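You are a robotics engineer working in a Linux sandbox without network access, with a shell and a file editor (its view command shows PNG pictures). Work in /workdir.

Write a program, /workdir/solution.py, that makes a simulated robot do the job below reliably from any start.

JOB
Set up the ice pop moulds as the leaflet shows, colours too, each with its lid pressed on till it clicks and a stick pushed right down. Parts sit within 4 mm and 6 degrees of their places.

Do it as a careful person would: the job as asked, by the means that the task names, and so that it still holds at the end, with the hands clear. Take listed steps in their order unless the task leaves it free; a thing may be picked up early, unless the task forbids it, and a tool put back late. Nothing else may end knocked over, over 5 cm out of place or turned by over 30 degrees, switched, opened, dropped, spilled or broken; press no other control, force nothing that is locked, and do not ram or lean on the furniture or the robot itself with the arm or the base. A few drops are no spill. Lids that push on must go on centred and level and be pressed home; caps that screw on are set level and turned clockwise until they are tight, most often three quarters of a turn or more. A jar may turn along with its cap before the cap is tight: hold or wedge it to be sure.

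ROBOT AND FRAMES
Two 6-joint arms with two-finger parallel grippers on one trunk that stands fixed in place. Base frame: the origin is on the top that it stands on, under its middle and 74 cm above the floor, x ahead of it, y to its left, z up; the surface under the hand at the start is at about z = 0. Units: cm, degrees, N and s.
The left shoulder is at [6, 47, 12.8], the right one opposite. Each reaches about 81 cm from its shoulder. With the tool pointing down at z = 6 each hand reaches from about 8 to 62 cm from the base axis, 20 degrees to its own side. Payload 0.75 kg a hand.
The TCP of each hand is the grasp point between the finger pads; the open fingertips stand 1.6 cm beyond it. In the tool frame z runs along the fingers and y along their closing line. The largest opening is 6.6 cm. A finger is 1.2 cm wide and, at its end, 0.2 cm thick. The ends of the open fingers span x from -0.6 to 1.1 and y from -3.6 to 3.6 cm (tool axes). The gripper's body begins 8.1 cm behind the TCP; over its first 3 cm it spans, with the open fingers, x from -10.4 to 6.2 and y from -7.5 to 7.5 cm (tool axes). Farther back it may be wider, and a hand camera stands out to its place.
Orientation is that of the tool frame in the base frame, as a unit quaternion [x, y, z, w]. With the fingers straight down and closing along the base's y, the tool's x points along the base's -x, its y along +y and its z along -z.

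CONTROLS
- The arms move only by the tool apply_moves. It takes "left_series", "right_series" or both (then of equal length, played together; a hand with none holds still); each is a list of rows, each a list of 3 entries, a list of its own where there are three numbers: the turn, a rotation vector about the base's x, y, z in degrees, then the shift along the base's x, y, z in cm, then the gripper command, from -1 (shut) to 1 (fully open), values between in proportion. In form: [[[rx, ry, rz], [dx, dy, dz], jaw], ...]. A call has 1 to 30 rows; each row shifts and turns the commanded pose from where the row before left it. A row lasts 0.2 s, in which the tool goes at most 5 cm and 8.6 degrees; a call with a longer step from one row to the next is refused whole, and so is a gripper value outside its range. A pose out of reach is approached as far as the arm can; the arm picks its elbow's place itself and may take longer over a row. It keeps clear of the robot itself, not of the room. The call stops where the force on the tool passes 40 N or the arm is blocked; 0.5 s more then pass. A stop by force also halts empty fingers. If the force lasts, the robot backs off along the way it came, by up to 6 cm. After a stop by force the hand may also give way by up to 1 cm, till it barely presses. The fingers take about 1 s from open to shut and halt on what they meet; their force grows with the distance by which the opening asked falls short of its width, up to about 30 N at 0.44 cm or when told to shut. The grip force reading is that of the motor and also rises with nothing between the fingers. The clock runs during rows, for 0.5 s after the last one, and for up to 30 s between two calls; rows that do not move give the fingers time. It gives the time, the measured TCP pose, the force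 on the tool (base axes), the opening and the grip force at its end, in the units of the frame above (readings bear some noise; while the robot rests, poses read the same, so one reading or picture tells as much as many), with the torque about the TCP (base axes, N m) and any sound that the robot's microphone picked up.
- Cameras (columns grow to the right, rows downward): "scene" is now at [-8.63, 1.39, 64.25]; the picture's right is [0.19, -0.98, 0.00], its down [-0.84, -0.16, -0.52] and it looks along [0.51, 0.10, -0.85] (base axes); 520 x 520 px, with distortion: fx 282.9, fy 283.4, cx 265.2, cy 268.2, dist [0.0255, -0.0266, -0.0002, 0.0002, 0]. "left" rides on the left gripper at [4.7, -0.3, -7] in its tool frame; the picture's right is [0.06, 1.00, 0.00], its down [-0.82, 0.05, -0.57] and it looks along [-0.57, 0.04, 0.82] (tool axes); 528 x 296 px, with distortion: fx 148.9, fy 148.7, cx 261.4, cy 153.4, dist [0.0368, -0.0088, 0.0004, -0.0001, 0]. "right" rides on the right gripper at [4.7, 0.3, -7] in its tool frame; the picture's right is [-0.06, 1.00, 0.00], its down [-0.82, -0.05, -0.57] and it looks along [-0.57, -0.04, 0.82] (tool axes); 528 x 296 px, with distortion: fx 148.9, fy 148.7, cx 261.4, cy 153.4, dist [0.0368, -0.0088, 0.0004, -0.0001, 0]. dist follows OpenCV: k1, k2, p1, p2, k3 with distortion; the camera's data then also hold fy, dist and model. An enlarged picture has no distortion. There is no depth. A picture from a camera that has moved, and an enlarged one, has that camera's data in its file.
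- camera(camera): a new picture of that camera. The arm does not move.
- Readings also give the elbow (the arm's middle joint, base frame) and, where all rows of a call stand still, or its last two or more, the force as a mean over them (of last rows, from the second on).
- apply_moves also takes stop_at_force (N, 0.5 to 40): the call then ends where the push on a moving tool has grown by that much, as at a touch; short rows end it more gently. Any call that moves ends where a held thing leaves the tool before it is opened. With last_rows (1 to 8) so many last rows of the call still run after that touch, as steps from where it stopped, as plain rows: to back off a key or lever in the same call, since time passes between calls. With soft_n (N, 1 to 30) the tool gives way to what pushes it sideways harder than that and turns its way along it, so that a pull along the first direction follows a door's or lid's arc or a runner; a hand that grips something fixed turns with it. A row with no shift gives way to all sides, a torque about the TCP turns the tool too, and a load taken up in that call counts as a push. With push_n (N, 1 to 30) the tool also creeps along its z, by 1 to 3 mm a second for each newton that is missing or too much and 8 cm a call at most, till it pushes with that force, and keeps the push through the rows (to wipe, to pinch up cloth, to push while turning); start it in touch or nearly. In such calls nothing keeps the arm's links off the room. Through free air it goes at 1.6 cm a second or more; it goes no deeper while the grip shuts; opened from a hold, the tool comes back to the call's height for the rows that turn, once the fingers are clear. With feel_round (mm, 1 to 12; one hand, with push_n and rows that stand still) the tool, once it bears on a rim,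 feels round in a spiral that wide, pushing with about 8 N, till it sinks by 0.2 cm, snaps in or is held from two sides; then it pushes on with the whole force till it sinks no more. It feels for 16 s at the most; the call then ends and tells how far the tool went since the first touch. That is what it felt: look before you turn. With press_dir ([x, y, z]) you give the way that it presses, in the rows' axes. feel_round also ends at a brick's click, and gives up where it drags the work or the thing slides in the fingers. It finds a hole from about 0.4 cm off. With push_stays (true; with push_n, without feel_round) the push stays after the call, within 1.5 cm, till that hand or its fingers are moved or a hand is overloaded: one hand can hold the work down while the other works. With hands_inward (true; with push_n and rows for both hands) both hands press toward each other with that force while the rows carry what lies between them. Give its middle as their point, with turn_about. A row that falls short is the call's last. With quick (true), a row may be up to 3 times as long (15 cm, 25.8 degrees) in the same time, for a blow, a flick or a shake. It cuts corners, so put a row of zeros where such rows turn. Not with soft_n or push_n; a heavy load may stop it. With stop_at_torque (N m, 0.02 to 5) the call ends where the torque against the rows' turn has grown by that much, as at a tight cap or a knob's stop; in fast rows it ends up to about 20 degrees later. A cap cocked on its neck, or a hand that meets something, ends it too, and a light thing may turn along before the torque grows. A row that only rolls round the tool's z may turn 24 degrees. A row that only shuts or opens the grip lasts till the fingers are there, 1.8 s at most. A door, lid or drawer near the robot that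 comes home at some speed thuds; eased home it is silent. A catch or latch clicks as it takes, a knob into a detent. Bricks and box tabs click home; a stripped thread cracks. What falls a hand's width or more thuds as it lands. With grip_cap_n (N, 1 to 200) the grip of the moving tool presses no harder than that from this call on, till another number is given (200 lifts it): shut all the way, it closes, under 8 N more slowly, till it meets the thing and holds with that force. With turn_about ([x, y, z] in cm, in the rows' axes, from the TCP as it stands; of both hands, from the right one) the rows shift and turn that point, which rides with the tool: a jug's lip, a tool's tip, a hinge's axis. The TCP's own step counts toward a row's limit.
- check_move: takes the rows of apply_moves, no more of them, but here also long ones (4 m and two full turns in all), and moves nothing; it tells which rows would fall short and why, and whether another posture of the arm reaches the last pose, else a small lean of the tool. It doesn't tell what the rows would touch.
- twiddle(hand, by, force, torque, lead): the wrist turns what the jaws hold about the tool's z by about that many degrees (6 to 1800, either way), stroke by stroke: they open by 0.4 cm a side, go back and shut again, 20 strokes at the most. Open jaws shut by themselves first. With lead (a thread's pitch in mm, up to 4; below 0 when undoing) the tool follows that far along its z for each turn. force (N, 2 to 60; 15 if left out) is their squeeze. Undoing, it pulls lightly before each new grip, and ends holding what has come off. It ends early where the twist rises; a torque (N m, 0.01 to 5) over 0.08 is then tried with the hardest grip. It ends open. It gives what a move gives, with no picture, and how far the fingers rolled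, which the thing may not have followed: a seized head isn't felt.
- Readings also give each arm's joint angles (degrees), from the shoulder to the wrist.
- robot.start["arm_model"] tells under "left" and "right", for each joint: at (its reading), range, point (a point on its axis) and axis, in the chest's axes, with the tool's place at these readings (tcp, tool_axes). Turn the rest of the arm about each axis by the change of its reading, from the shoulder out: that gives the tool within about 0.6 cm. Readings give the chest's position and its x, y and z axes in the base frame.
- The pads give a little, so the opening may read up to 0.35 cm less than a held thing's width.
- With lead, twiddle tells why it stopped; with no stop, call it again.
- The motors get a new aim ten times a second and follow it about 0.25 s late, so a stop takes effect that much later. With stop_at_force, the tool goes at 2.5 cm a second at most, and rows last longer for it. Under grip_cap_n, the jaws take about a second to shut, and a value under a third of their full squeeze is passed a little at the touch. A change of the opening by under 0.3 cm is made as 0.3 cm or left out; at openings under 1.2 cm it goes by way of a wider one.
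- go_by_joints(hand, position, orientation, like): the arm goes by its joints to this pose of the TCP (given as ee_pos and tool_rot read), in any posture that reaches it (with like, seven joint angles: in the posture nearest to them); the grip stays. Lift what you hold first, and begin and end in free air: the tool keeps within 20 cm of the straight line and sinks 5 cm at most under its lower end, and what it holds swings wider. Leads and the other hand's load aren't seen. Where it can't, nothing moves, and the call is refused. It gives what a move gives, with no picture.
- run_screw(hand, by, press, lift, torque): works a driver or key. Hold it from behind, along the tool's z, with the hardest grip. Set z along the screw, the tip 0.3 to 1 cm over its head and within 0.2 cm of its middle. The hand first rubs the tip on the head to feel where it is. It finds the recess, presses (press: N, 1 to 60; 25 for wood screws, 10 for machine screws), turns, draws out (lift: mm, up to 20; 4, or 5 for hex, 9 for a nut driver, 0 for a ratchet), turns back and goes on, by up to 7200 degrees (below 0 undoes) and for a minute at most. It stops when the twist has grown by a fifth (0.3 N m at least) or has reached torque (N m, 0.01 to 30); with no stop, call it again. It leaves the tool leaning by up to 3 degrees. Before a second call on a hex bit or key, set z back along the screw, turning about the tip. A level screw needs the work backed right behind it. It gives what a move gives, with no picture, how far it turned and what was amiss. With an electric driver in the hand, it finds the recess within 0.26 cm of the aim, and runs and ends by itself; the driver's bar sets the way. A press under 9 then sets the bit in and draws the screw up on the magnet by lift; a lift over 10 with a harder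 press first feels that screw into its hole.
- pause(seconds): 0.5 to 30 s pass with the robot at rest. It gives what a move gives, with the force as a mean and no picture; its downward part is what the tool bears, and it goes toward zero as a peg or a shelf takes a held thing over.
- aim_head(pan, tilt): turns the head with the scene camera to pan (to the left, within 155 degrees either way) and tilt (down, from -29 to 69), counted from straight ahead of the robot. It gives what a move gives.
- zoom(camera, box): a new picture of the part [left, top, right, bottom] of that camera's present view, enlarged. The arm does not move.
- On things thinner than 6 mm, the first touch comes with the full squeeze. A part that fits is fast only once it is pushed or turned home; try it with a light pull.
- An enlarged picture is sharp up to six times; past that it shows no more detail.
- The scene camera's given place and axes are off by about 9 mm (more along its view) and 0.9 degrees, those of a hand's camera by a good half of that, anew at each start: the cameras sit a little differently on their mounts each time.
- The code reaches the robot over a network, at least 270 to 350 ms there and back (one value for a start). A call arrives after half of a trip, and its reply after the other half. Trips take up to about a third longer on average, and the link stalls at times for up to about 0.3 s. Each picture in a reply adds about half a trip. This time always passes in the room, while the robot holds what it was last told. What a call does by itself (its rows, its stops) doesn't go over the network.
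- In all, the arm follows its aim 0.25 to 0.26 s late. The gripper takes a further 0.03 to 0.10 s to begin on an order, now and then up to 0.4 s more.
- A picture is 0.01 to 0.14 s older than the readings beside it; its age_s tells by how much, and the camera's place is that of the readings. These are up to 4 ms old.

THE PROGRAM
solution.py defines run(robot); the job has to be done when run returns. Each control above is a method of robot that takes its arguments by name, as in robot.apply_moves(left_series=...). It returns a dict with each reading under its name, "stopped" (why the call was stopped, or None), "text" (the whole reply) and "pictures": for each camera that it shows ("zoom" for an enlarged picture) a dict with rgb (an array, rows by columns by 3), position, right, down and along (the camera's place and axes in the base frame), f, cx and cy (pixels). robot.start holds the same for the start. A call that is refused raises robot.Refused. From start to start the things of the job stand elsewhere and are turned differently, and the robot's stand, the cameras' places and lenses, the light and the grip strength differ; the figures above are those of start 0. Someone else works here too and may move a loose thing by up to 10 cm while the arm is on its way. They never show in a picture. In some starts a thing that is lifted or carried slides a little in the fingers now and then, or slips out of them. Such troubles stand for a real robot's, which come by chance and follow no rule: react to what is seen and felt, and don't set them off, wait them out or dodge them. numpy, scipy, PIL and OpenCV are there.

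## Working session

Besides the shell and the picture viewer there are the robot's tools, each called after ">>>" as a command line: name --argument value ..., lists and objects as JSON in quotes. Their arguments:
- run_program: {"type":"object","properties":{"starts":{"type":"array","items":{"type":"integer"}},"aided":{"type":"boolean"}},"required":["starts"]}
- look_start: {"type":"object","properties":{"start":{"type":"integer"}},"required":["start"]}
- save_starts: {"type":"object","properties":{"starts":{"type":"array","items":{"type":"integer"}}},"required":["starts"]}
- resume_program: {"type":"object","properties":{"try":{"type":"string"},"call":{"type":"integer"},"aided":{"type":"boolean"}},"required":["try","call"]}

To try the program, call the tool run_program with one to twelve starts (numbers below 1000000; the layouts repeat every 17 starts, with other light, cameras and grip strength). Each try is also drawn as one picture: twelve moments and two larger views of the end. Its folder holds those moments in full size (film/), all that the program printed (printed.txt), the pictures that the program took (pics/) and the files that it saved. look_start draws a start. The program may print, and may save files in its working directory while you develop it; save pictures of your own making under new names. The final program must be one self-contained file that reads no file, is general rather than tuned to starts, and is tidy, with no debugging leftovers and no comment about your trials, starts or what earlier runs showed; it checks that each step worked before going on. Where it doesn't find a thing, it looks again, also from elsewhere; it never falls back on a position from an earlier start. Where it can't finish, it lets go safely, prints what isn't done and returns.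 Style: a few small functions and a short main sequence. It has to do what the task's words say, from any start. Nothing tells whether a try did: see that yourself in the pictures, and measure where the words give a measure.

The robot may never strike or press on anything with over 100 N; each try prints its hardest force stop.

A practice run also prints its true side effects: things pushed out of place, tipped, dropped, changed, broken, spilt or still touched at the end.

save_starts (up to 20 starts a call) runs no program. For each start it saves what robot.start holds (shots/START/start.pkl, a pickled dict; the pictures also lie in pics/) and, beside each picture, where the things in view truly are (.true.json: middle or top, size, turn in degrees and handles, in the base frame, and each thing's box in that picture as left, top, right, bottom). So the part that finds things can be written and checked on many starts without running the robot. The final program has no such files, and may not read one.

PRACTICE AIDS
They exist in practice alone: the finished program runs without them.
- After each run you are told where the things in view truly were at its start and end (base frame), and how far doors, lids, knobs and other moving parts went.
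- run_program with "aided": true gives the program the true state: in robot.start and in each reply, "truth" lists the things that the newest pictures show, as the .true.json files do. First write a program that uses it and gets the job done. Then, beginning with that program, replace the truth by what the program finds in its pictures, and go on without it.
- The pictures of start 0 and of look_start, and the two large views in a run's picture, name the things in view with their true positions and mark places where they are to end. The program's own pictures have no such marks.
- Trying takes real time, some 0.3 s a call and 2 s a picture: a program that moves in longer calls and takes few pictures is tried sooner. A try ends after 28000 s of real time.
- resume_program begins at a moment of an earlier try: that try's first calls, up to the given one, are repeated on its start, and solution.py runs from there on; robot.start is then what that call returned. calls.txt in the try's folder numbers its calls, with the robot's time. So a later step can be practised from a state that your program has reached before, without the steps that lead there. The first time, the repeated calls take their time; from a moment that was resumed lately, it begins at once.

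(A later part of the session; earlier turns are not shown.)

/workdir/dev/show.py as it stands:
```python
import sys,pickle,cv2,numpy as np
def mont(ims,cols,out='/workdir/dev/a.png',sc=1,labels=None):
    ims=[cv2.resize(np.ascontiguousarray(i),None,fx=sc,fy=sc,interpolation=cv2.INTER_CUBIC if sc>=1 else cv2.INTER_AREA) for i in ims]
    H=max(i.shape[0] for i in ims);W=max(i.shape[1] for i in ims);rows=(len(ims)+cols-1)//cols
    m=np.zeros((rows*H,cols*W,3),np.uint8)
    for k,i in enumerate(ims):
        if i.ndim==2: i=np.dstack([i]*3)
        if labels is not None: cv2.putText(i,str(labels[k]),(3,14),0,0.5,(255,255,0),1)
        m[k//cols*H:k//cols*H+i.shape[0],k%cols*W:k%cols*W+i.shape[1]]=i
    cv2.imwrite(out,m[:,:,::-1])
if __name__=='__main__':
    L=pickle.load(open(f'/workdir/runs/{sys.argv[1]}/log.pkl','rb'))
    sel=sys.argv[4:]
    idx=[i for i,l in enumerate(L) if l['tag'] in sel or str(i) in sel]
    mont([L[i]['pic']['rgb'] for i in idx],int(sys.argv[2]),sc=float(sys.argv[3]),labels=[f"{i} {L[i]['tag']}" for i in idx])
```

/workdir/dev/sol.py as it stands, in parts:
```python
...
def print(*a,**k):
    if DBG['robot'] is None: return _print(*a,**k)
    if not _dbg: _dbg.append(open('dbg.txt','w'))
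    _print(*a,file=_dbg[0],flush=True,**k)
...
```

```bash
cd /workdir; mkdir -p bak; cp -r src bak/src_014; cat runs/014_start7/dbg.txt | cut -c1-170 | sed -n '20,400p' | grep -v "^   fit.*ok 0.[89]\|ok 1.00" | head -220
```

```text
wood stick [ 55.43 -27.71   0.6 ] 66.0
wood stick [ 56.81 -24.61   0.6 ] 66.0
wood stick [ 58.2 -21.5   0.6] 66.0
{'pink': (np.float32(24.3), np.int64(27)), 'green': (np.float32(7.7), np.int64(71)), 'yellow': (np.float32(55.6), np.int64(49))}
{'pink': (np.float32(24.2), np.int64(44)), 'green': (np.float32(7.5), np.int64(23)), 'yellow': (np.float32(60.2), np.int64(66))}
[['pink', 'yellow', 'green'], ['green', 'pink', 'yellow']]
right 9 [-0.19 -0.18  0.28 -1.23  1.88 -1.44 -0.28 -0.2   0.53 -0.09  0.44  0.22  0.35  1.    0.02  0.1   0.11  0.2 ] 0.2762760545460918
   fingers [ 0.25  0.03 -0.07]
left 8 [ 0.11 -0.15  0.04  0.79  0.66  0.72  0.41 -0.08 -0.3  -0.36  0.17  0.09  0.46  0.97  0.08 -0.04  0.06 -0.22] 0.3491288650724945
   fit#2 c60 fingersx1 ok 0.79 n 37 tries 1 [ 0.15  0.04  0.06  0.   -0.   -0.  ]
   fingers [0.15 0.04 0.06]
MOUNT blue holder c 60 t 100.8
plan blue holder right direct 0.026878841293542167 relay inf 0.8 0.0
   width 0.73 [0.6 2.7 3.9] [ 0.14 -0.21  0.38  0.15  0.24 -0.16]
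   fit#7 c75 holderx1 ok 0.78 n 90 tries 1 [ 0.05 -0.01 -0.    0.03  0.01  0.01]
   over [ 0.09  0.    1.53 -0.03  0.18  0.11]
   !! c 79 stopped in row 7 (right hand): the force on the tool changed by as much as was asked; the commanded pose now lies on the row's line, as far along as the tool g
   down 0.30000000000000004 False [ 0.14  0.01  1.2  -0.2  -0.37 -0.21] [0.8 1.4 1.1]
   over [-0.   -0.08  2.07 -0.47 -0.81  0.37]
   down 0.30000000000000004 True [-0.11 -0.05  0.29  0.07  0.25 -0.39] [ 0.4 -1.1  0.3]
   press 3 [-0.14 -0.11  0.1  -0.12  0.12 -0.4 ] [ 1.2 -0.7  4.8] 
   inspect True [-0.06 -0.09  0.07 -0.16  0.04 -0.06]
MOUNT green mould c 90 t 157.5
plan green mould left direct 0.6400000000000001 relay inf 2.6 0.6400000000000001
   width 2.46 [ 1.1 -0.4  3.1] [ 0.05  0.05  0.15  0.   -0.13  0.03]
   over [ 0.04 -0.03  4.98  0.12  0.06  0.07]
   down 3.8 True [ 0.03 -0.07  4.11 -0.12 -0.21  0.05] [ 2.6 -6.4  1.3]
   down 2.3 True [ 0.   -0.16  2.48 -0.38 -0.39 -0.11] [ 0.9 -1.7  0.9]
   down 0.3 True [ 0.13 -0.03  0.92 -0.18 -0.28 -0.04] [ 0.4 -0.2  1.3]
   press 3 [ 0.43  0.02 -0.19 -0.18 -0.96  0.02] [-0.8 -2.6  9. ] 
   inspect True [ 0.11 -0.05 -0.08 -0.5  -0.57  0.42]
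MOUNT yellow mould c 112 t 199.0
plan yellow mould left direct 0.7906224686250884 relay inf 2.6 0.04000000000000001
   width 2.45 [0.9 0.2 4.5] [ 0.06  0.03  0.07 -0.02 -0.11 -0.16]
   fit#25 c123 mouldx1 ok 0.66 n 89 tries 9 [ 0.   -0.   -0.01  0.04  0.04 -0.12]
   fit#27 c125 mouldx1 ok 0.62 n 85 tries 9 [ 0.01 -0.01  0.02 -0.1  -0.05  0.03]
   over [-0.05 -0.06  5.15 -0.05 -0.17 -0.11]
   down 3.8 True [ 0.04 -0.09  4.32 -0.13 -0.48 -0.08] [ 0.9 -2.3  0.9]
   down 2.3 True [ 0.14 -0.02  2.58 -0.07 -0.58 -0.04] [ 0.1 -1.2  2.9]
   down 0.3 True [-0.04  0.04  0.21  0.1   0.05 -0.09] [ 1.1 -1.5  1.5]
   press 3 [ 0.1   0.04 -0.18  0.02 -0.26 -0.08] [ 0.7 -1.4  6.5] 
   inspect True [-0.05  0.03 -0.06 -0.13 -0.21 -0.06]
MOUNT pink mould c 133 t 236.7
plan pink mould left direct 0.0 relay inf 2.6 0.0
   width 2.44 [-0.5  0.   2.2] [-0.05  0.06  0.13 -0.38  0.11 -0.18]
   over [-0.06 -0.09  4.89 -0.12 -0.09 -0.28]
   down 3.8 True [ 0.02 -0.01  4.06  0.03  0.13 -0.26] [-0.2 -1.3  1.8]
   down 2.3 True [ 0.06  0.01  2.15 -0.04 -0.19 -0.06] [-0.1 -1.8  1.3]
   down 0.3 True [ 0.11  0.03  0.47  0.03 -0.28  0.39] [ 0.7 -1.   1.8]
   press 3 [ 0.23 -0.02 -0.13 -0.05 -0.6   0.5 ] [0.5 1.6 6. ] 
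   inspect True [ 0.01 -0.   -0.04  0.02  0.08  0.54]
MOUNT yellow mould c 154 t 274.9
plan yellow mould left direct 0.8740215308315007 relay inf 2.6 0.6400000000000001
   width 2.46 [ 3.6 -1.9  0. ] [-0.03 -0.14  0.1   0.07  0.06  0.28]
   fit#43 c167 mouldx1 ok 0.61 n 94 tries 9 [-0.04 -0.02  0.05 -0.13 -0.2   0.06]
   fit#44 c169 holderx5 ok 0.76 n 195 tries 1 [ 0.    0.01 -0.02 -0.01  0.02 -0.04]
   fit#45 c169 mouldx1 ok 0.54 n 85 tries 9 [-0.02  0.    0.01 -0.06  0.33 -0.03]
   over [-0.12 -0.02  4.87  0.06  0.22  0.06]
   !! c 172 stopped in row 6 (left hand): the force on the tool changed by as much as was asked; the commanded pose now lies on the row's line, as far along as the tool g
   down 3.8 False [ 0.08 -0.02  4.24 -0.23  0.31  0.24] [-1.2  3.4 -1.2]
   fit#46 c175 holderx5 ok 0.75 n 192 tries 1 [ 0.02  0.04 -0.01 -0.01  0.02 -0.04]
   fit#47 c175 mouldx1 ok 0.58 n 88 tries 9 [-0.01 -0.   -0.01 -0.05  0.1  -0.01]
   fit#49 c177 mouldx1 ok 0.54 n 81 tries 9 [-0.01  0.   -0.01  0.01  0.27  0.02]
   over [ 0.03  0.04  4.63  0.09 -0.53  0.02]
   down 3.8 True [ 0.07  0.05  3.78  0.04 -0.    0.01] [ 2.7 -8.3  0.7]
   down 2.3 True [-0.19  0.    3.05 -0.14  0.72 -0.14] [-0.1 -1.6  2.2]
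   down 0.3 True [-0.05  0.06  0.52  0.1   0.59  0.14] [-0.5 -0.3  1.4]
   press 3 [-0.25  0.05 -0.04  0.27  1.21  0.23] [ 0.  -0.9  7.4] 
   fit#50 c185 holderx5 ok 0.77 n 96 tries 1 [-0.01 -0.01  0.04  0.   -0.    0.06]
   fit#51 c185 mouldx1 ok 0.76 n 81 tries 1 [ 0.02  0.03 -0.04 -0.18  0.11  0.18]
   inspect True [ 0.02  0.03 -0.04 -0.18  0.11  0.18]
MOUNT pink mould c 185 t 319.5
plan pink mould left direct 0.7906224686250208 relay inf 2.6 0.04000000000000001
   width 2.45 [ 2.  -0.1  5.1] [-0.08 -0.03  0.24  0.06  0.03 -0.03]
   over [ 0.08  0.02  5.35 -0.1   0.12 -0.07]
   down 3.8 True [-0.24 -0.09  4.04  0.25  0.45  0.21] [ 0.8 -1.8  1.8]
   down 2.3 True [-0.02 -0.14  2.3   0.13 -0.02  0.25] [-0.1 -0.1  0.8]
   down 0.3 True [-0.02 -0.01  0.48  0.08 -0.18  0.28] [ 0.  -0.8  1.4]
   press 3 [-0.15  0.05 -0.09  0.25  0.2   0.14] [ 1.1 -0.7  7.6] 
   inspect True [ 0.06  0.02 -0.05 -0.15  0.24  0.4 ]
MOUNT green mould c 208 t 360.2
plan green mould left direct 0.0 relay inf 2.6 0.0
   width 2.44 [ 0.7 -1.4  2.9] [ 0.09  0.03  0.18 -0.09  0.39 -0.16]
   over [ 0.09 -0.07  5.32 -0.04 -0.16  0.08]
   down 3.8 True [-0.18  0.07  3.99  0.29  0.17  0.17] [ 0.8 -0.8  1.7]
   down 2.3 True [-0.04 -0.09  2.36  0.03  0.15  0.06] [ 0.4 -1.   0.8]
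   down 0.3 True [-0.04  0.04  0.34 -0.08  0.1  -0.16] [ 0.5 -0.3  1.1]
   press 3 [-0.14  0.07 -0.15  0.05  0.31 -0.14] [ 0.8 -1.3  7.6] 
   inspect True [ 0.05  0.03 -0.06 -0.21  0.19 -0.15]
MOUNT white lid c 229 t 391.9
plan white lid right direct 0.0 relay inf 1.3 0.0
   width 1.29 [ 0.2 -1.1  4.7] [ 0.02  0.05  0.13 -0.   -0.11  0.03]
   over [ 0.03 -0.08  0.87 -0.29 -0.09  0.07]
   down 0.2 True [-0.13  0.13  0.54  0.2   0.2   0.18] [0.4 0.2 1.1]
   press 10 [-0.17  0.19  0.13  0.8   0.55  0.2 ] [-0.4 -2.2 10.4] 
   press 16 [-0.25  0.27  0.05  1.13  0.88  0.21] [-0.9 -2.2 16.5] 
   !! c 249 None {'heard': 'snap'} ['heard: snap']
   press 21 [-0.25  0.24 -0.04  1.57  1.27  0.17] [-2.3 -5.4 21.9] snap
   inspect True [-0.14  0.07  0.06 -0.02 -0.3  -0.21]
MOUNT white lid c 252 t 435.9
plan white lid right direct 0.0 relay inf 1.3 0.0
   width 1.29 [-1.   0.4  5.5] [ 0.11  0.09  0.1  -0.41 -0.    0.09]
   fit#82 c265 holderx9 ok 0.65 n 197 tries 9 [ 0.03 -0.01  0.04 -0.01 -0.   -0.11]
   fit#84 c267 holderx9 ok 0.65 n 191 tries 9 [ 0.01  0.   -0.01  0.   -0.    0.01]
   over [-0.   -0.06  0.74  0.19  0.24  0.02]
   down 0.2 True [ 0.09 -0.15  0.26 -0.54 -0.32  0.03] [-1.1 -2.7  2.8]
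   press 10 [-0.12  0.14  0.21  0.19  0.24  0.04] [ 0.7 -0.8 12.8] 
   press 16 [-0.21  0.28  0.15  0.82  0.75  0.05] [-0.5 -1.1 16.5] 
   !! c 272 None {'heard': 'snap'} ['heard: snap']
   press 21 [-0.21  0.27  0.07  0.98  0.71  0.05] [-2.5 -4.4 23.3] snap
   fit#86 c275 holderx9 ok 0.53 n 195 tries 9 [ 0.02  0.    0.02  0.01  0.   -0.08]
   inspect True [-0.05  0.01  0.06 -0.   -0.18 -0.03]
MOUNT white lid c 275 t 481.5
plan white lid right direct 0.0 relay inf 1.3 0.0
   width 1.29 [-0.9 -1.6  2.9] [ 0.12  0.05  0.12 -0.09  0.09  0.2 ]
   over [-0.    0.06  1.08  0.    0.14  0.06]
   down 0.2 True [ 0.29 -0.16  0.91 -0.45 -0.66  0.08] [-0.5  0.   1.6]
   press 10 [ 0.44 -0.3   0.52 -0.97 -1.37 -0.05] [-0.8  0.2 12. ] 
   over [ 0.04  0.03  0.95 -0.11  0.08  0.02]
   down 0.2 True [ 0.05  0.05  0.16  0.31  0.06 -0.11] [-1.1 -0.7  2.3]
   press 10 [ 0.12 -0.09  0.12 -0.01 -0.53 -0.2 ] [-0.4 -0.6 12.9] 
   press 16 [ 0.13 -0.2   0.08 -0.34 -0.87 -0.25] [-0.4 -1.7 16.5] 
   !! c 306 None {'heard': 'snap'} ['heard: snap']
   press 21 [ 0.08 -0.23 -0.03 -0.68 -1.2  -0.33] [-0.6 -4.2 22.4] snap
   !! c 307 stopped in row 1 (right hand): the force on the tool passed its limit at 40 N (the readings are from after the stop); the commanded pose is now the measured o
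   fit#99 c309 holderx10 ok 0.73 n 356 tries 9 [-0.01  0.    0.   -0.    0.01  0.02]
   inspect True [ 0.04 -0.04  0.03  0.02 -0.05  0.16]
MOUNT white lid c 309 t 532.6
plan white lid right direct 0.0 relay inf 1.3 0.0
   width 1.29 [1.5 0.5 5. ] [ 0.05 -0.08  0.12  0.08  0.04  0.02]
   fit#104 c320 holderx11 ok 0.59 n 158 tries 9 [ 0.06  0.17 -0.07  0.01  0.   -0.22]
   fit#106 c322 holderx11 ok 0.58 n 162 tries 9 [ 0.01 -0.03 -0.05  0.01  0.01 -0.08]
   over [ 0.01 -0.01  0.9  -0.07 -0.07 -0.25]
   down 0.2 True [-0.14  0.2   0.64  0.65  0.5   0.28] [1.  0.4 1. ]
   !! c 328 None {'heard': 'snap'} ['heard: snap', 'stops so far: 1, the hardest at 40 N']
   press 10 [-0.2   0.31  0.09  1.04  0.74  0.3 ] [-1.7  0.  13.1] snap
   fit#108 c331 holderx11 ok 0.69 n 169 tries 9 [ 0.01 -0.03 -0.08 -0.25 -0.12 -0.11]
   inspect True [-0.04  0.15  0.11  1.42 -1.33  1.68]
MOUNT white lid c 331 t 568.5
plan white lid right direct 0.0 relay inf 1.3 0.0
   width 1.29 [ 1.6 -0.7  4.4] [ 0.02 -0.01  0.13  0.13  0.01  0.09]
   fit#115 c345 holderx12 ok 0.79 n 274 tries 1 [-0.04  0.02  0.01 -0.02 -0.01  0.09]
   fit#116 c345 lidx1 ok 0.77 n 77 tries 1 [ 0.01 -0.   -0.    0.01  0.07 -0.01]
   over [-0.09 -0.08  0.98  0.23  0.04 -0.11]
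   down 0.2 True [ 0.08 -0.19  0.51 -0.26 -0.25 -0.09] [-0.3  0.3  1.4]
   press 10 [ 0.09 -0.31  0.08 -0.72 -0.39 -0.08] [ 0.2 -3.7 12. ] 
   !! c 351 None {'heard': 'snap'} ['heard: snap', 'stops so far: 1, the hardest at 40 N']
   press 16 [ 0.06 -0.27 -0.01 -0.81 -0.45 -0.07] [-1.4 -5.4 17. ] snap
   fit#117 c354 holderx12 ok 0.67 n 256 tries 9 [ 0.05 -0.05 -0.04 -0.   -0.   -0.14]
   inspect True [-0.01 -0.11  0.04  0.05 -0.07  0.2 ]
MOUNT white lid c 354 t 606.8
plan white lid right direct 0.0 relay inf 1.3 0.0
   width 1.29 [0.3 0.5 1. ] [-0.07  0.06  0.15 -0.3  -0.12 -0.35]
   fit#122 c365 holderx13 ok 0.76 n 219 tries 9 [-0.02 -0.08  0.   -0.01 -0.02 -0.16]
   fit#124 c367 holderx13 ok 0.68 n 209 tries 9 [ 0.02 -0.01  0.01 -0.01 -0.02 -0.17]
   over [-0.03 -0.11  1.18  0.07  0.18  0.18]
   down 0.2 True [ 0.   -0.01  0.15  0.03  0.01 -0.19] [ 0.2 -0.7  2.1]
   press 10 [ 0.07 -0.1   0.11 -0.17 -0.1  -0.28] [ 0.5 -0.8 11.8] 
   !! c 371 None {'heard': 'snap'} ['heard: snap', 'stops so far: 1, the hardest at 40 N']
   press 16 [ 0.01 -0.16  0.   -0.62 -0.24 -0.27] [ 0.  -2.5 17. ] snap
   fit#126 c374 holderx13 ok 0.60 n 246 tries 9 [ 0.01  0.02  0.03 -0.01 -0.02 -0.02]
   inspect True [-0.09  0.09  0.02 -0.05 -0.09 -0.01]
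MOUNT wood stick c 374 t 639.4
plan wood stick right direct 0.22922750992346816 relay inf 0.2 0.16000000000000003
   width 0.08 [-0.4 -0.9  3. ] [ 0.05 -0.02  0.13  0.17  0.03 -0.11]
   fit#130 c385 holderx14 ok 0.72 n 299 tries 9 [ 0.05  0.31  0.05 -0.03 -0.01  0.49]
   fit#134 c388 holderx14 ok 0.68 n 306 tries 9 [ 0.    0.    0.03 -0.03 -0.02  0.36]
   fit#137 c389 stickx1 ok 0.79 n 171 tries 1 [ 0.01 -0.01 -0.06  0.04 -0.04 -0.05]
   over [-0.08  0.04  8.76 -0.12 -0.04  0.36]
   down 7.6000000000000005 True [-0.06 -0.07  7.95 -0.09 -0.04  0.14] [1.9 5.  2.2]
   down 6.299999999999999 True [-0.09 -0.01  5.96  0.15  0.06 -0.33] [2.5 7.4 0.7]
   down 4.3 True [-0.04 -0.06  4.56  0.06 -0.01 -0.28] [3.1 5.1 0.7]
   down 2.3 True [-0.08  0.17  1.92  0.02  0.23  0.24] [0.4 0.8 0.8]
   down 0.3 True [ 0.14 -0.13  0.86 -0.54 -0.39  0.35] [0.1 2.  1.9]
   press 6 [ 0.23 -0.45  0.07 -1.08 -1.01  0.03] [ 1.4  0.4 10.7] 
   press 12 [ 0.25 -0.48  0.06 -1.31 -1.28  0.02] [ 0.5 -0.9 13.3] 
   fit#138 c401 holderx14 ok 0.61 n 326 tries 9 [-0.04 -0.07  0.06  0.03 -0.02  0.13]
   fit#139 c401 stickx1 ok 0.71 n 24 tries 9 [ 0.06  0.21 -0.01  0.89 -0.64  0.65]
   inspect True [ 0.06  0.21 -0.01  0.89 -0.64  0.65]
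MOUNT wood stick c 401 t 684.6
plan wood stick right direct 0.0 relay inf 0.2 0.0
   width 0.08 [0.3 0.1 2.5] [-0.06  0.13  0.12 -0.29  0.23 -0.05]
   fit#142 c413 holderx15 ok 0.56 n 341 tries 9 [ 0.    0.03 -0.07  0.03  0.01  0.12]
   fit#146 c416 holderx15 ok 0.55 n 346 tries 9 [-0.03  0.   -0.01  0.    0.    0.03]
   over [-0.03 -0.09  8.8  -0.19  0.04  0.2 ]
   down 7.6000000000000005 True [ 0.09  0.03  7.68  0.23  0.01 -0.32] [2.4 6.1 1.6]
   down 6.299999999999999 True [-0.09 -0.13  6.32 -0.1   0.35 -0.25] [1.1 2.3 1.5]
   down 4.3 True [-0.09  0.1   4.8   0.3   0.33  0.22] [0.7 0.8 1.5]
   down 2.3 True [ 0.15  0.03  2.35  0.23 -0.23  0.3 ] [-0.7  0.5  1.9]
   down 0.3 True [-0.1   0.1   0.38  0.21  0.03  0.12] [0.3 0.  1.8]
   press 6 [-0.16  0.23  0.02  0.38  0.41 -0.01] [0.4 0.  9.4] 
   press 12 [-0.21  0.33  0.01  0.68  0.58 -0.01] [ 1.6  0.2 13.1] 
   fit#150 c428 holderx15 ok 0.54 n 330 tries 9 [ 0.05  0.01 -0.12  0.02  0.01 -0.15]
   inspect True [ 0.    0.02  0.   -0.18  0.01  0.03]
MOUNT wood stick c 428 t 736.1
plan wood stick right direct 0.0 relay inf 0.2 0.0
   fit#152 c431 stickx1 ok 0.76 n 86 tries 1 [ 0.21  0.32 -0.   -0.18 -0.24  0.31]
   width 0.08 [-2.7  0.1  1.9] [-0.13 -0.02  0.    0.08 -0.19 -0.06]
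   fit#154 c441 holderx16 ok 0.61 n 380 tries 9 [ 0.08  0.09  0.09 -0.03 -0.01 -0.05]
   fit#158 c444 holderx16 ok 0.66 n 406 tries 9 [-0.02 -0.02  0.02 -0.01 -0.02  0.05]
   fit#161 c445 stickx1 ok 0.77 n 157 tries 1 [ 0.04  0.   -0.06 -0.03 -0.22 -0.02]
   over [-0.04  0.04  8.69  0.15  0.38  0.01]
   down 7.6000000000000005 True [-0.04 -0.04  7.42  0.37  0.24  0.16] [1.  6.2 2. ]
   down 6.299999999999999 True [-0.03 -0.13  6.21 -0.17 -0.2   0.07] [1.7 6.8 1.1]
   down 4.3 True [ 0.02 -0.13  4.65 -0.21 -0.36  0.04] [0.5 1.5 1. ]
   down 2.3 True [ 0.08  0.08  2.58 -0.11 -0.31 -0.04] [ 0.1 -0.1  0.5]
   down 0.3 True [ 0.13  0.03  0.19 -0.06 -0.16  0.04] [ 0.3 -0.1  1. ]
   press 6 [ 0.14 -0.1   0.09 -0.19 -0.38  0.05] [0.7 0.2 6.5] 
   press 12 [ 0.15 -0.16  0.07 -0.33 -0.59  0.05] [-0.3 -0.6 12. ] 
   fit#162 c457 holderx16 ok 0.56 n 361 tries 9 [ 0.02 -0.02 -0.03  0.03 -0.   -0.31]
   fit#163 c457 stickx1 ok 0.79 n 30 tries 6 [-0.16  0.02 -0.02  0.15  0.13  0.58]
   inspect True [-0.16  0.02 -0.02  0.15  0.13  0.58]
MOUNT wood stick c 457 t 788.3
plan wood stick right direct 0.0 relay inf 0.2 0.0
   width 0.08 [ 0.7 -0.2  0.7] [-0.03 -0.   -0.16 -0.17 -0.03  0.07]
   fit#166 c471 holderx17 ok 0.67 n 352 tries 9 [-0.    0.15  0.03 -0.01  0.   -0.02]
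   fit#170 c474 holderx17 ok 0.65 n 372 tries 9 [-0.02  0.    0.03 -0.01 -0.    0.06]
   over [-0.02  0.05  8.76  0.1  -0.24  0.18]
   down 7.6000000000000005 True [ 0.01 -0.09  7.42 -0.28 -0.05 -0.02] [2.1 3.5 1.5]
   down 6.299999999999999 True [ 0.08  0.01  6.43 -0.12 -0.1  -0.24] [2.4 3.4 1.1]
```

View /workdir/runs/014_start7/film.png

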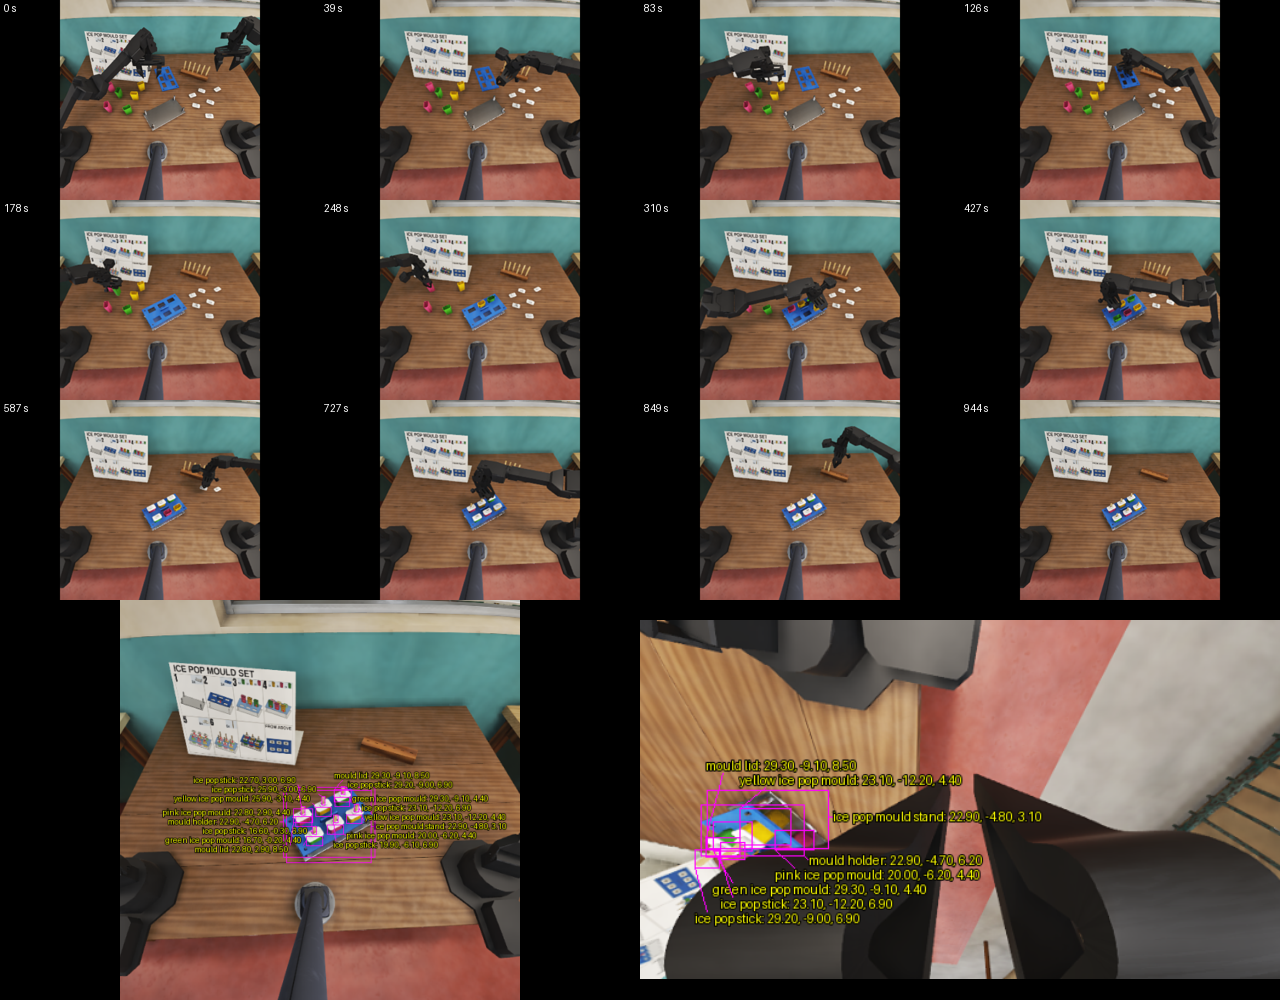

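```bash
cd /workdir; sed -n '303,310p' runs/014_start7/calls.txt | cut -c1-260; ls runs/014_start7 | grep -v jpg; for s in 3 12 13; do echo == $s; tail -n 16 runs/014_start$s/dbg.txt | cut -c1-150; done
```

```text
303 524.0 s apply_moves
304 526.0 s apply_moves
305 528.0 s apply_moves
306 530.0 s apply_moves
307 531.0 s apply_moves
308 532.6 s apply_moves
309 532.9 s zoom
310 537.8 s apply_moves
calls.txt
dbg.txt
film
film.png
fits.pkl
log.pkl
pics
printed.txt
solution.py
survey.png
== 3
   fit#76 c257 holderx9 ok 0.75 n 302 tries 9 [-0.06  0.13 -0.08  0.01  0.01 -0.01]
   fit#77 c257 lidx1 ok 0.95 n 84 tries 1 [ 0.01 -0.   -0.    0.01 -0.1   0.  ]
   fit#78 c259 holderx9 ok 0.71 n 253 tries 9 [-0.02  0.    0.   -0.02 -0.    0.01]
   fit#79 c259 lidx1 ok 0.97 n 87 tries 1 [-0.    0.   -0.    0.01 -0.   -0.01]
   over [-0.01  0.05  0.92  0.12  0.29  0.14]
   down 0.2 True [-0.13 -0.02  0.42 -0.23  0.01 -0.19] [2.3 8.1 0.9]
   press 10 [ 0.13 -0.02  0.1  -0.44 -1.82 -0.36] [1.7 4.6 7.8] 
   press 16 [ 0.34 -0.06  0.07 -0.81 -3.05 -0.14] [ 0.3 -0.3 15.5] 
   press 21 [ 0.56 -0.13  0.02 -1.16 -4.3  -0.08] [-0.8 -2.7 20.5] 
   !! c 265 None {'heard': 'snap'} ['heard: snap']
   press 26 [ 0.58 -0.12 -0.09 -1.06 -4.7   0.06] [ 0.3 -8.7 27.3] snap
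   fit#80 c268 holderx9 ok 0.72 n 229 tries 9 [-0.06  0.06  0.06  0.02  0.    0.04]
   fit#81 c268 lidx1 FAILED 0.55 n 69 tries 9 [ 0.  0.  0.  0.  0. -0.]
   inspect False [ 0.  0.  0.  0.  0. -0.]
TROUBLE the white lid does not sit in its place
cpu 16.97953292
== 12
   fit#161 c435 lidx1 ok 0.91 n 64 tries 1 [ 0.02  0.01  0.   -0.    0.   -0.01]
   fit#162 c436 lidx1 ok 0.97 n 112 tries 1 [ 0.12 -0.13  0.   -0.    0.   -0.  ]
   fit#163 c436 stickx1 ok 0.70 n 130 tries 9 [ 0.03  0.01 -0.03  0.02 -0.13 -0.01]
   over [ 0.11 -0.04  9.05 -0.26 -0.08  0.07]
   down 7.6000000000000005 True [ 0.03  0.03  7.26  0.02  0.11 -0.02] [1.4 4.4 0.4]
   down 6.299999999999999 True [ 0.02  0.02  6.41  0.02  0.11 -0.02] [1.4 5.3 1.1]
   down 4.3 True [ 0.03  0.11  4.2   0.53 -0.23 -0.  ] [0.5 5.  0.6]
   down 2.3 True [ 0.05 -0.13  2.57 -0.39 -0.3   0.09] [0.2 0.9 2.3]
   down 0.3 True [-0.04 -0.1   0.51 -0.17 -0.02  0.  ] [0.2 1.2 1.7]
   press 6 [ 0.19 -0.22 -0.13 -0.58 -0.43  0.1 ] [0.2 0.7 9.5] 
   press 12 [ 0.32 -0.24 -0.17 -0.73 -0.82  0.1 ] [ 0.5  0.8 13.9] 
   fit#164 c447 holderx17 ok 0.68 n 375 tries 9 [-0.01 -0.04 -0.02  0.03  0.01 -0.02]
   fit#165 c447 stickx1 FAILED 0.00 n 19 tries 9 [ 0. -0.  0. -0.  0.  0.]
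   inspect False [ 0.  0.  0. -0.  0.  0.]
TROUBLE the wood stick does not sit in its place
cpu 39.465653365
== 13
   fit#6 c69 holderx1 ok 0.90 n 104 tries 1 [-0.01 -0.03  0.02  0.36 -0.01 -0.19]
   fit#7 c71 holderx1 ok 0.84 n 117 tries 1 [ 0.02 -0.01  0.01 -0.12 -0.03  0.07]
   fit#8 c73 holderx1 ok 0.88 n 123 tries 1 [ 0.   -0.02 -0.   -0.16 -0.04 -0.02]
   over [ 0.09  0.    1.8  -0.2  -0.45 -0.08]
   down 0.30000000000000004 True [-0.17  0.02  0.35  0.29  0.04 -0.13] [-0.2 -0.1  0.8]
   press 3 [-0.1   0.    0.07  0.3  -0.3  -0.23] [-1.6 -0.2  3.4] 
   fit#9 c79 holderx1 ok 0.87 n 119 tries 1 [-0.02 -0.06  0.06 -0.   -0.03 -0.13]
   inspect True [-0.02 -0.06  0.06 -0.   -0.03 -0.13]
MOUNT green mould c 79 t 141.9
plan green mould left direct 0.0 relay inf 2.6 0.0
   fit#10 c82 mouldx1 ok 0.85 n 176 tries 1 [-0.04 -0.01 -0.12  0.   -0.    0.23]
   fit#11 c84 mouldx1 ok 0.85 n 188 tries 1 [ 0.01  0.01 -0.02 -0.01 -0.01  0.  ]
   width 2.44 [-0.6  1.9  1.9] [-0.03 -0.27  0.13  0.3   0.38  0.03]
   fit#12 c89 mouldx1 FAILED 0.47 n 105 tries 9 [-0. -0.  0.  0.  0. -0.]
TROUBLE the green mould is not in the fingers as it was
cpu 7.666834019
```

```bash
cd /workdir/dev; python3 - <<'E'
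import cv2
from show import mont
ims=[cv2.imread(f'/workdir/runs/{r}/f{i:03d}.jpg')[:,:,::-1] for r,i in [('014_start3',79),('014_start3',80),('014_start3',81),('014_start12',164),('014_start12',165),('014_start13',11),('014_start13',12),('014_start7',138),('014_start7',150)]]
mont(ims,3,sc=1.25)
E
grep -n "c 307" ../runs/014_start7/dbg.txt
```

```text
227:   !! c 307 stopped in row 1 (right hand): the force on the tool passed its limit at 40 N (the readings are from after the stop); the commanded pose is now the measured one {} ['stops so far: 1, the hardest at 40 N', 'stopped in row 1 (right hand): the force on the tool passed its limit at 40 N (the readings are from after the stop); the commanded pose is now the measured one']
```

View /workdir/dev/a.png

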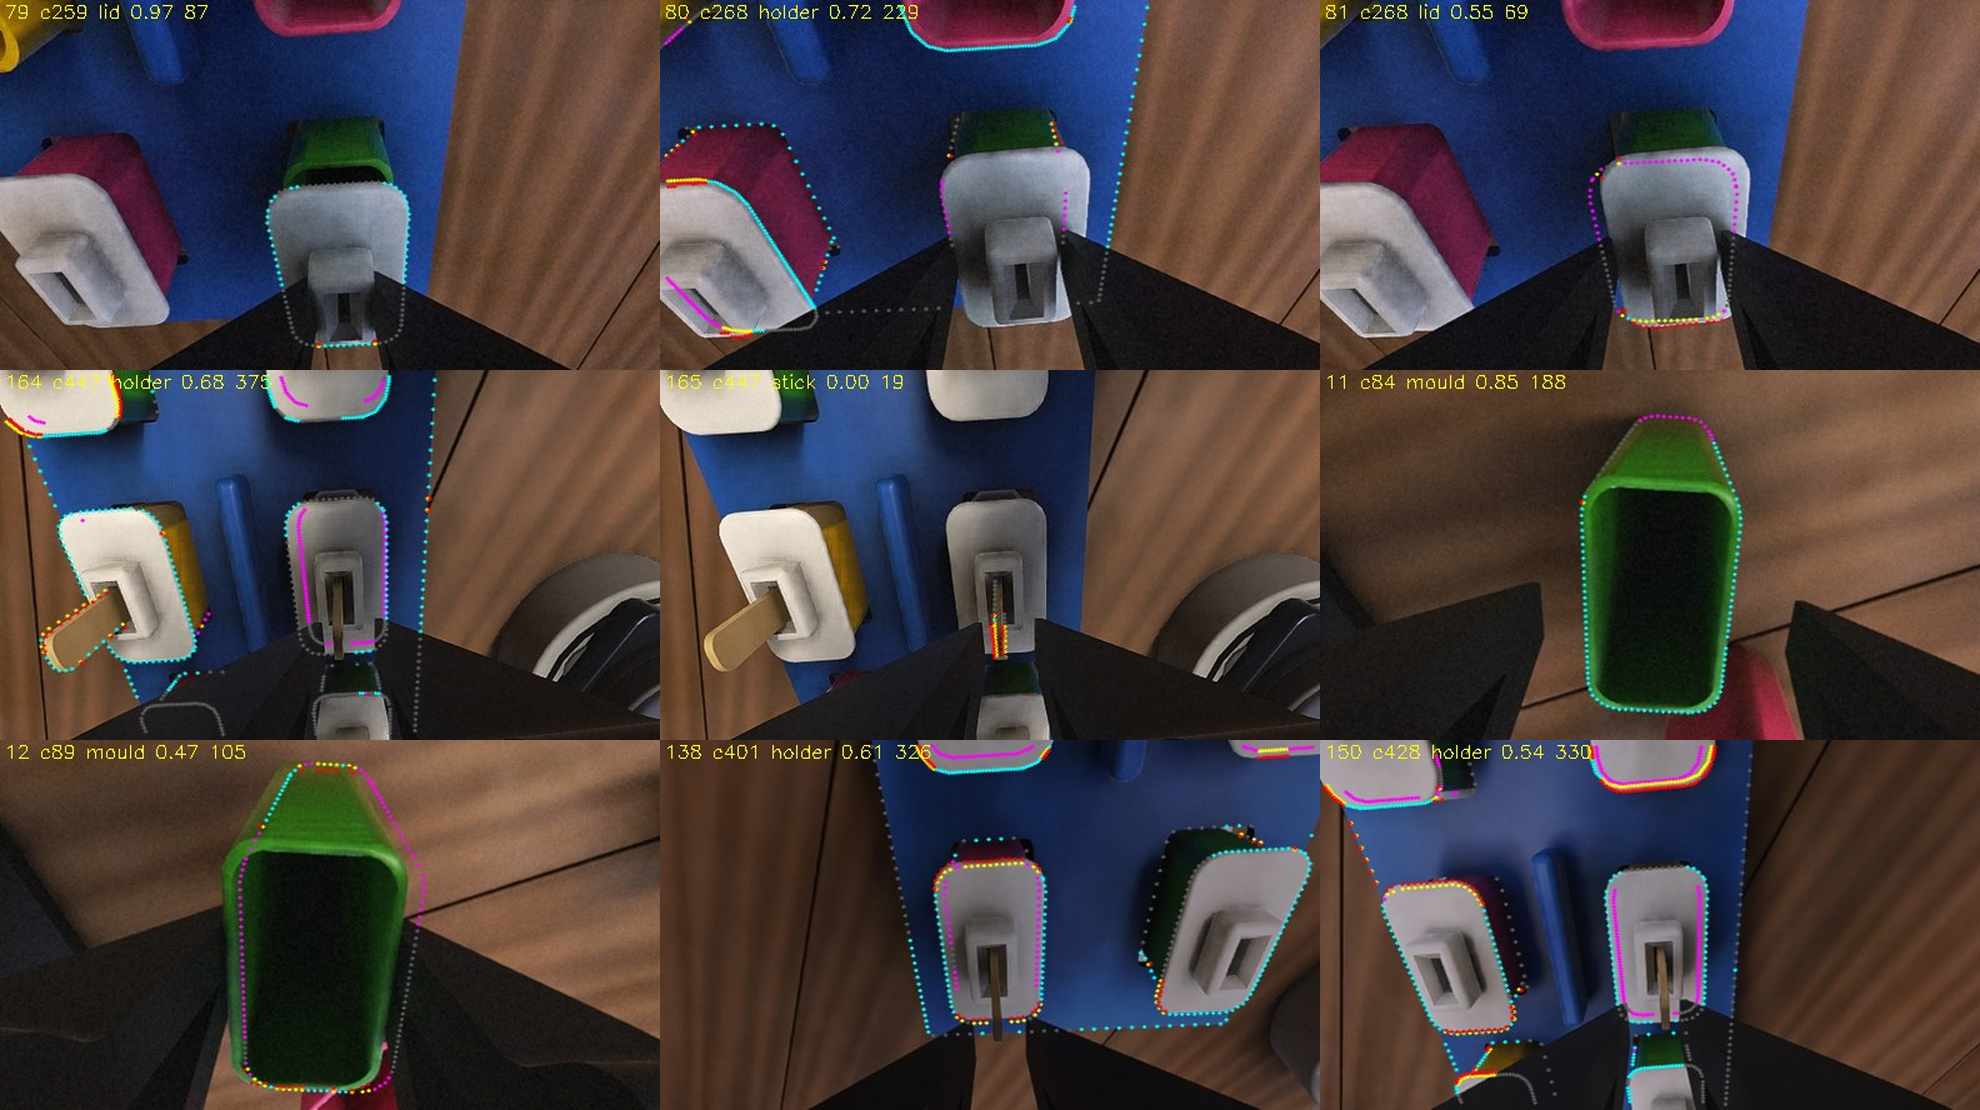

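```bash
cd /workdir; cat > solution.py <<'E'
import numpy as np
np.set_printoptions(precision=2,suppress=True)
def run(robot):
    def show(t,r): print(t,r['time'],r['right_ee_pos'],r['right_force'],r['right_grip_width'],r['right_joint angles'],r.get('stopped'),r.get('heard'))
    show('start',robot.start)
    j=-1
    for f in (21,26):
        r=robot.apply_moves(right_series=[[[0,0,0],[0,0,0],-1]]*6,push_n=f,press_dir=[0,0,-1]); show(f'push{f}',r)
    print([l for l in r['text'].split('\n') if not l.startswith(('left','right','chest'))])
    show('pause',robot.pause(seconds=0.5)); show('pause',robot.pause(seconds=1))
    show('still',robot.apply_moves(right_series=[[[0,0,0],[0,0,0],-1]]*3))
    show('open',robot.apply_moves(right_series=[[[0,0,0],[0,0,0],-0.27]]*3))
    for i in range(5): show('up',robot.apply_moves(right_series=[[[0,0,0],[0,0,1],-0.27]]))
E
sed -n '259,268p' runs/014_start3/calls.txt
```

```text
259 476.7 s zoom
260 478.7 s apply_moves
261 480.4 s apply_moves
262 482.5 s apply_moves
263 484.5 s apply_moves
264 486.6 s apply_moves
265 488.7 s apply_moves
266 490.6 s apply_moves
267 492.5 s apply_moves
268 492.9 s zoom
```

>>> resume_program --try "014_start3" --call 263

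```text
start 3: the program ran to its end; ended at 501 s after 11 calls; force stops 0; side effects: none; picture: runs/015_start3/film.png
truly, at the start (base frame, cm): ice pop mould stand middle [21.3, 5.0, 3.1], turned -90.0 degrees; mould holder middle [40.7, 3.8, 1.2], turned -104.0 degrees; pink ice pop mould middle [19.5, 37.7, 3.6], turned -80.0 degrees; yellow ice pop mould middle [6.3, 23.2, 3.6], turned 95.0 degrees; green ice pop mould middle [22.4, 28.9, 3.6], turned -99.0 degrees; green ice pop mould middle [27.7, 35.9, 3.6], turned 55.0 degrees; pink ice pop mould middle [29.5, 47.0, 3.6], turned -9.0 degrees; yellow ice pop mould middle [32.4, 22.7, 3.6], turned 117.0 degrees; ice pop stick middle [37.3, -16.5, 6.3], turned -100.0 degrees; ice pop stick middle [36.9, -19.9, 6.3], turned -100.0 degrees; ice pop stick middle [36.3, -23.2, 6.3], turned -100.0 degrees; ice pop stick middle [35.4, -26.5, 6.3], turned -100.0 degrees; ice pop stick middle [35.1, -29.9, 6.3], turned -100.0 degrees; ice pop stick middle [34.5, -33.3, 6.3], turned -100.0 degrees; mould lid middle [9.3, -10.7, 1.1], turned -121.0 degrees; mould lid middle [10.9, -21.1, 1.1], turned -100.0 degrees
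truly, at the end (base frame, cm): ice pop mould stand middle [21.3, 5.0, 3.1], turned -90.0 degrees; mould holder middle [21.2, 4.9, 6.2], turned -90.0 degrees; pink ice pop mould middle [24.8, 11.7, 4.4], turned 90.0 degrees; yellow ice pop mould middle [17.8, -1.8, 4.4], turned 90.0 degrees; green ice pop mould middle [24.7, -1.9, 4.4], turned 90.0 degrees; green ice pop mould middle [18.0, 11.8, 4.4], turned -90.0 degrees; pink ice pop mould middle [17.8, 5.0, 4.4], turned -90.0 degrees; yellow ice pop mould middle [24.8, 5.0, 4.4], turned -90.0 degrees; ice pop stick middle [37.3, -16.5, 6.3], turned -100.0 degrees; ice pop stick middle [36.9, -19.9, 6.3], turned -100.0 degrees; ice pop stick middle [36.3, -23.2, 6.3], turned -100.0 degrees; ice pop stick middle [35.4, -26.5, 6.3], turned -100.0 degrees; ice pop stick middle [35.1, -29.9, 6.3], turned -100.0 degrees; ice pop stick middle [34.5, -33.3, 6.3], turned -100.0 degrees; mould lid middle [24.8, 11.7, 8.5], turned 90.0 degrees; mould lid middle [18.0, 11.8, 8.5], turned -90.0 degrees
start 484.5 [17.64, 11.83, 10.52] [0.7, 0.1, 15.1] 1.28 [77.1, 40.8, 0.0, 53.3, 5.6, 68.6, -14.5] None None
push21 486.6 [17.69, 12.0, 10.48] [0.5, -3.4, 20.0] 1.28 [77.0, 40.2, 0.0, 54.7, 5.6, 66.6, -14.7] None None
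push26 488.7 [17.73, 12.02, 10.39] [-0.1, -8.8, 27.4] 1.3 [77.0, 39.9, 0.0, 55.5, 5.8, 65.8, -14.9] None snap
['time: 488.7', 'head pan, tilt: [4.9, 54.3]', 'heard: snap']
pause 490.1 [17.74, 12.02, 10.39] [-0.7, -9.4, 27.8] 1.3 [77.0, 39.9, 0.0, 55.5, 5.8, 65.8, -14.9] None None
pause 492.0 [17.76, 12.02, 10.39] [-0.3, -9.2, 26.5] 1.3 [77.0, 39.9, 0.0, 55.5, 5.8, 65.7, -14.9] None None
still 493.5 [17.77, 12.02, 10.39] [-0.4, -8.7, 25.3] 1.3 [77.0, 39.9, 0.0, 55.6, 5.8, 65.7, -14.9] None None
open 495.3 [18.02, 12.09, 10.21] [-0.8, -8.0, 20.5] 2.38 [76.8, 39.8, 0.0, 56.1, 5.9, 64.7, -15.2] None None
up 496.4 [17.64, 12.09, 10.23] [-0.5, -3.6, 14.6] 2.38 [77.0, 40.0, 0.0, 55.6, 6.0, 65.6, -15.2] None None
up 497.5 [17.59, 11.95, 10.26] [-0.5, -2.1, 9.8] 2.38 [77.0, 40.6, 0.0, 54.3, 5.9, 67.3, -15.1] None None
up 498.5 [17.55, 11.65, 10.28] [0.4, -4.0, 3.9] 2.38 [77.1, 41.0, 0.0, 53.1, 5.8, 69.5, -14.9] None None
up 499.8 [17.49, 11.33, 10.28] [-1.9, -6.9, -1.9] 2.39 [77.1, 41.5, 0.0, 52.1, 5.6, 71.6, -14.7] None None
up 500.8 [17.48, 11.3, 10.91] [-1.5, -4.2, -1.9] 2.39 [77.1, 41.6, 0.0, 50.6, 5.6, 73.2, -14.5] None None
```

```bash
cd /workdir; cat > solution.py <<'E'
import numpy as np
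np.set_printoptions(precision=2,suppress=True)
def run(robot):
    def show(t,r): print(t,r['time'],r['right_ee_pos'],r['right_force'],r['right_grip_width'],r['right_joint angles'],r.get('stopped'),r.get('heard'))
    for f in (21,26):
        r=robot.apply_moves(right_series=[[[0,0,0],[0,0,0],-1]]*6,push_n=f,press_dir=[0,0,-1]); show(f'push{f}',r)
    for i in range(4):
        r=robot.apply_moves(right_series=[[[0,0,0],[0,0,0],-1]]*5,push_n=1,press_dir=[0,0,-1]); show(f'ease',r)
    show('open',robot.apply_moves(right_series=[[[0,0,0],[0,0,0],-0.27]]*3))
    for i in range(4): show('up',robot.apply_moves(right_series=[[[0,0,0],[0,0,1],-0.27]]))
E
```

```text
(no output)
```

>>> resume_program --try "014_start3" --call 263

```text
start 3: the program ran to its end; ended at 503 s after 11 calls; force stops 0; side effects: none; picture: runs/016_start3/film.png
truly, at the start (base frame, cm): ice pop mould stand middle [21.3, 5.0, 3.1], turned -90.0 degrees; mould holder middle [40.7, 3.8, 1.2], turned -104.0 degrees; pink ice pop mould middle [19.5, 37.7, 3.6], turned -80.0 degrees; yellow ice pop mould middle [6.3, 23.2, 3.6], turned 95.0 degrees; green ice pop mould middle [22.4, 28.9, 3.6], turned -99.0 degrees; green ice pop mould middle [27.7, 35.9, 3.6], turned 55.0 degrees; pink ice pop mould middle [29.5, 47.0, 3.6], turned -9.0 degrees; yellow ice pop mould middle [32.4, 22.7, 3.6], turned 117.0 degrees; ice pop stick middle [37.3, -16.5, 6.3], turned -100.0 degrees; ice pop stick middle [36.9, -19.9, 6.3], turned -100.0 degrees; ice pop stick middle [36.3, -23.2, 6.3], turned -100.0 degrees; ice pop stick middle [35.4, -26.5, 6.3], turned -100.0 degrees; ice pop stick middle [35.1, -29.9, 6.3], turned -100.0 degrees; ice pop stick middle [34.5, -33.3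, 6.3], turned -100.0 degrees; mould lid middle [9.3, -10.7, 1.1], turned -121.0 degrees; mould lid middle [10.9, -21.1, 1.1], turned -100.0 degrees
truly, at the end (base frame, cm): ice pop mould stand middle [21.3, 5.0, 3.1], turned -90.0 degrees; mould holder middle [21.3, 4.9, 6.2], turned -90.0 degrees; pink ice pop mould middle [24.8, 11.7, 4.4], turned 90.0 degrees; yellow ice pop mould middle [17.8, -1.9, 4.4], turned 90.0 degrees; green ice pop mould middle [24.7, -1.9, 4.4], turned 90.0 degrees; green ice pop mould middle [17.8, 11.6, 4.4], turned -90.0 degrees; pink ice pop mould middle [17.8, 4.9, 4.4], turned -90.0 degrees; yellow ice pop mould middle [24.8, 5.0, 4.4], turned -90.0 degrees; ice pop stick middle [37.3, -16.5, 6.3], turned -100.0 degrees; ice pop stick middle [36.9, -19.9, 6.3], turned -100.0 degrees; ice pop stick middle [36.3, -23.2, 6.3], turned -100.0 degrees; ice pop stick middle [35.4, -26.5, 6.3], turned -100.0 degrees; ice pop stick middle [35.1, -29.9, 6.3], turned -100.0 degrees; ice pop stick middle [34.5, -33.3, 6.3], turned -100.0 degrees; mould lid middle [24.8, 11.7, 8.5], turned 90.0 degrees; mould lid middle [17.8, 11.6, 8.5], turned -90.0 degrees
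push21 486.6 [17.69, 12.0, 10.48] [0.5, -3.4, 20.0] 1.28 [77.0, 40.2, 0.0, 54.7, 5.6, 66.6, -14.7] None None
push26 488.7 [17.73, 12.02, 10.39] [-0.1, -8.8, 27.4] 1.3 [77.0, 39.9, 0.0, 55.5, 5.8, 65.8, -14.9] None snap
ease 490.6 [17.58, 11.74, 10.42] [-0.9, -2.9, 5.1] 1.28 [77.1, 40.8, 0.0, 53.4, 5.8, 68.9, -14.9] None None
ease 492.5 [17.53, 11.69, 10.42] [-0.4, -3.5, 2.8] 1.28 [77.1, 41.1, 0.0, 52.8, 5.8, 69.7, -14.8] None None
ease 494.4 [17.52, 11.67, 10.42] [-0.3, -2.6, 2.5] 1.28 [77.1, 41.1, 0.0, 52.7, 5.8, 69.9, -14.8] None None
ease 496.3 [17.51, 11.67, 10.42] [-0.6, -0.7, 3.2] 1.28 [77.1, 41.1, 0.0, 52.7, 5.8, 69.9, -14.8] None None
open 498.1 [17.52, 11.54, 10.22] [-0.7, -4.9, 2.2] 2.38 [77.1, 41.4, 0.0, 52.4, 5.8, 70.6, -14.8] None None
up 499.2 [17.41, 11.34, 10.56] [-1.0, -6.4, -1.5] 2.38 [77.1, 41.6, 0.0, 51.3, 5.8, 72.5, -14.7] None None
up 500.3 [17.4, 11.34, 11.42] [-1.1, -5.6, -1.8] 2.38 [77.1, 41.6, 0.0, 49.6, 5.7, 74.2, -14.6] None None
up 501.4 [17.41, 11.43, 12.6] [-1.6, -6.5, -2.0] 2.38 [77.1, 41.7, 0.0, 47.2, 5.7, 76.4, -14.4] None None
up 502.5 [17.39, 11.35, 13.57] [-0.8, -6.6, -1.8] 2.38 [77.1, 41.7, 0.0, 45.3, 5.6, 78.2, -14.2] None None
```

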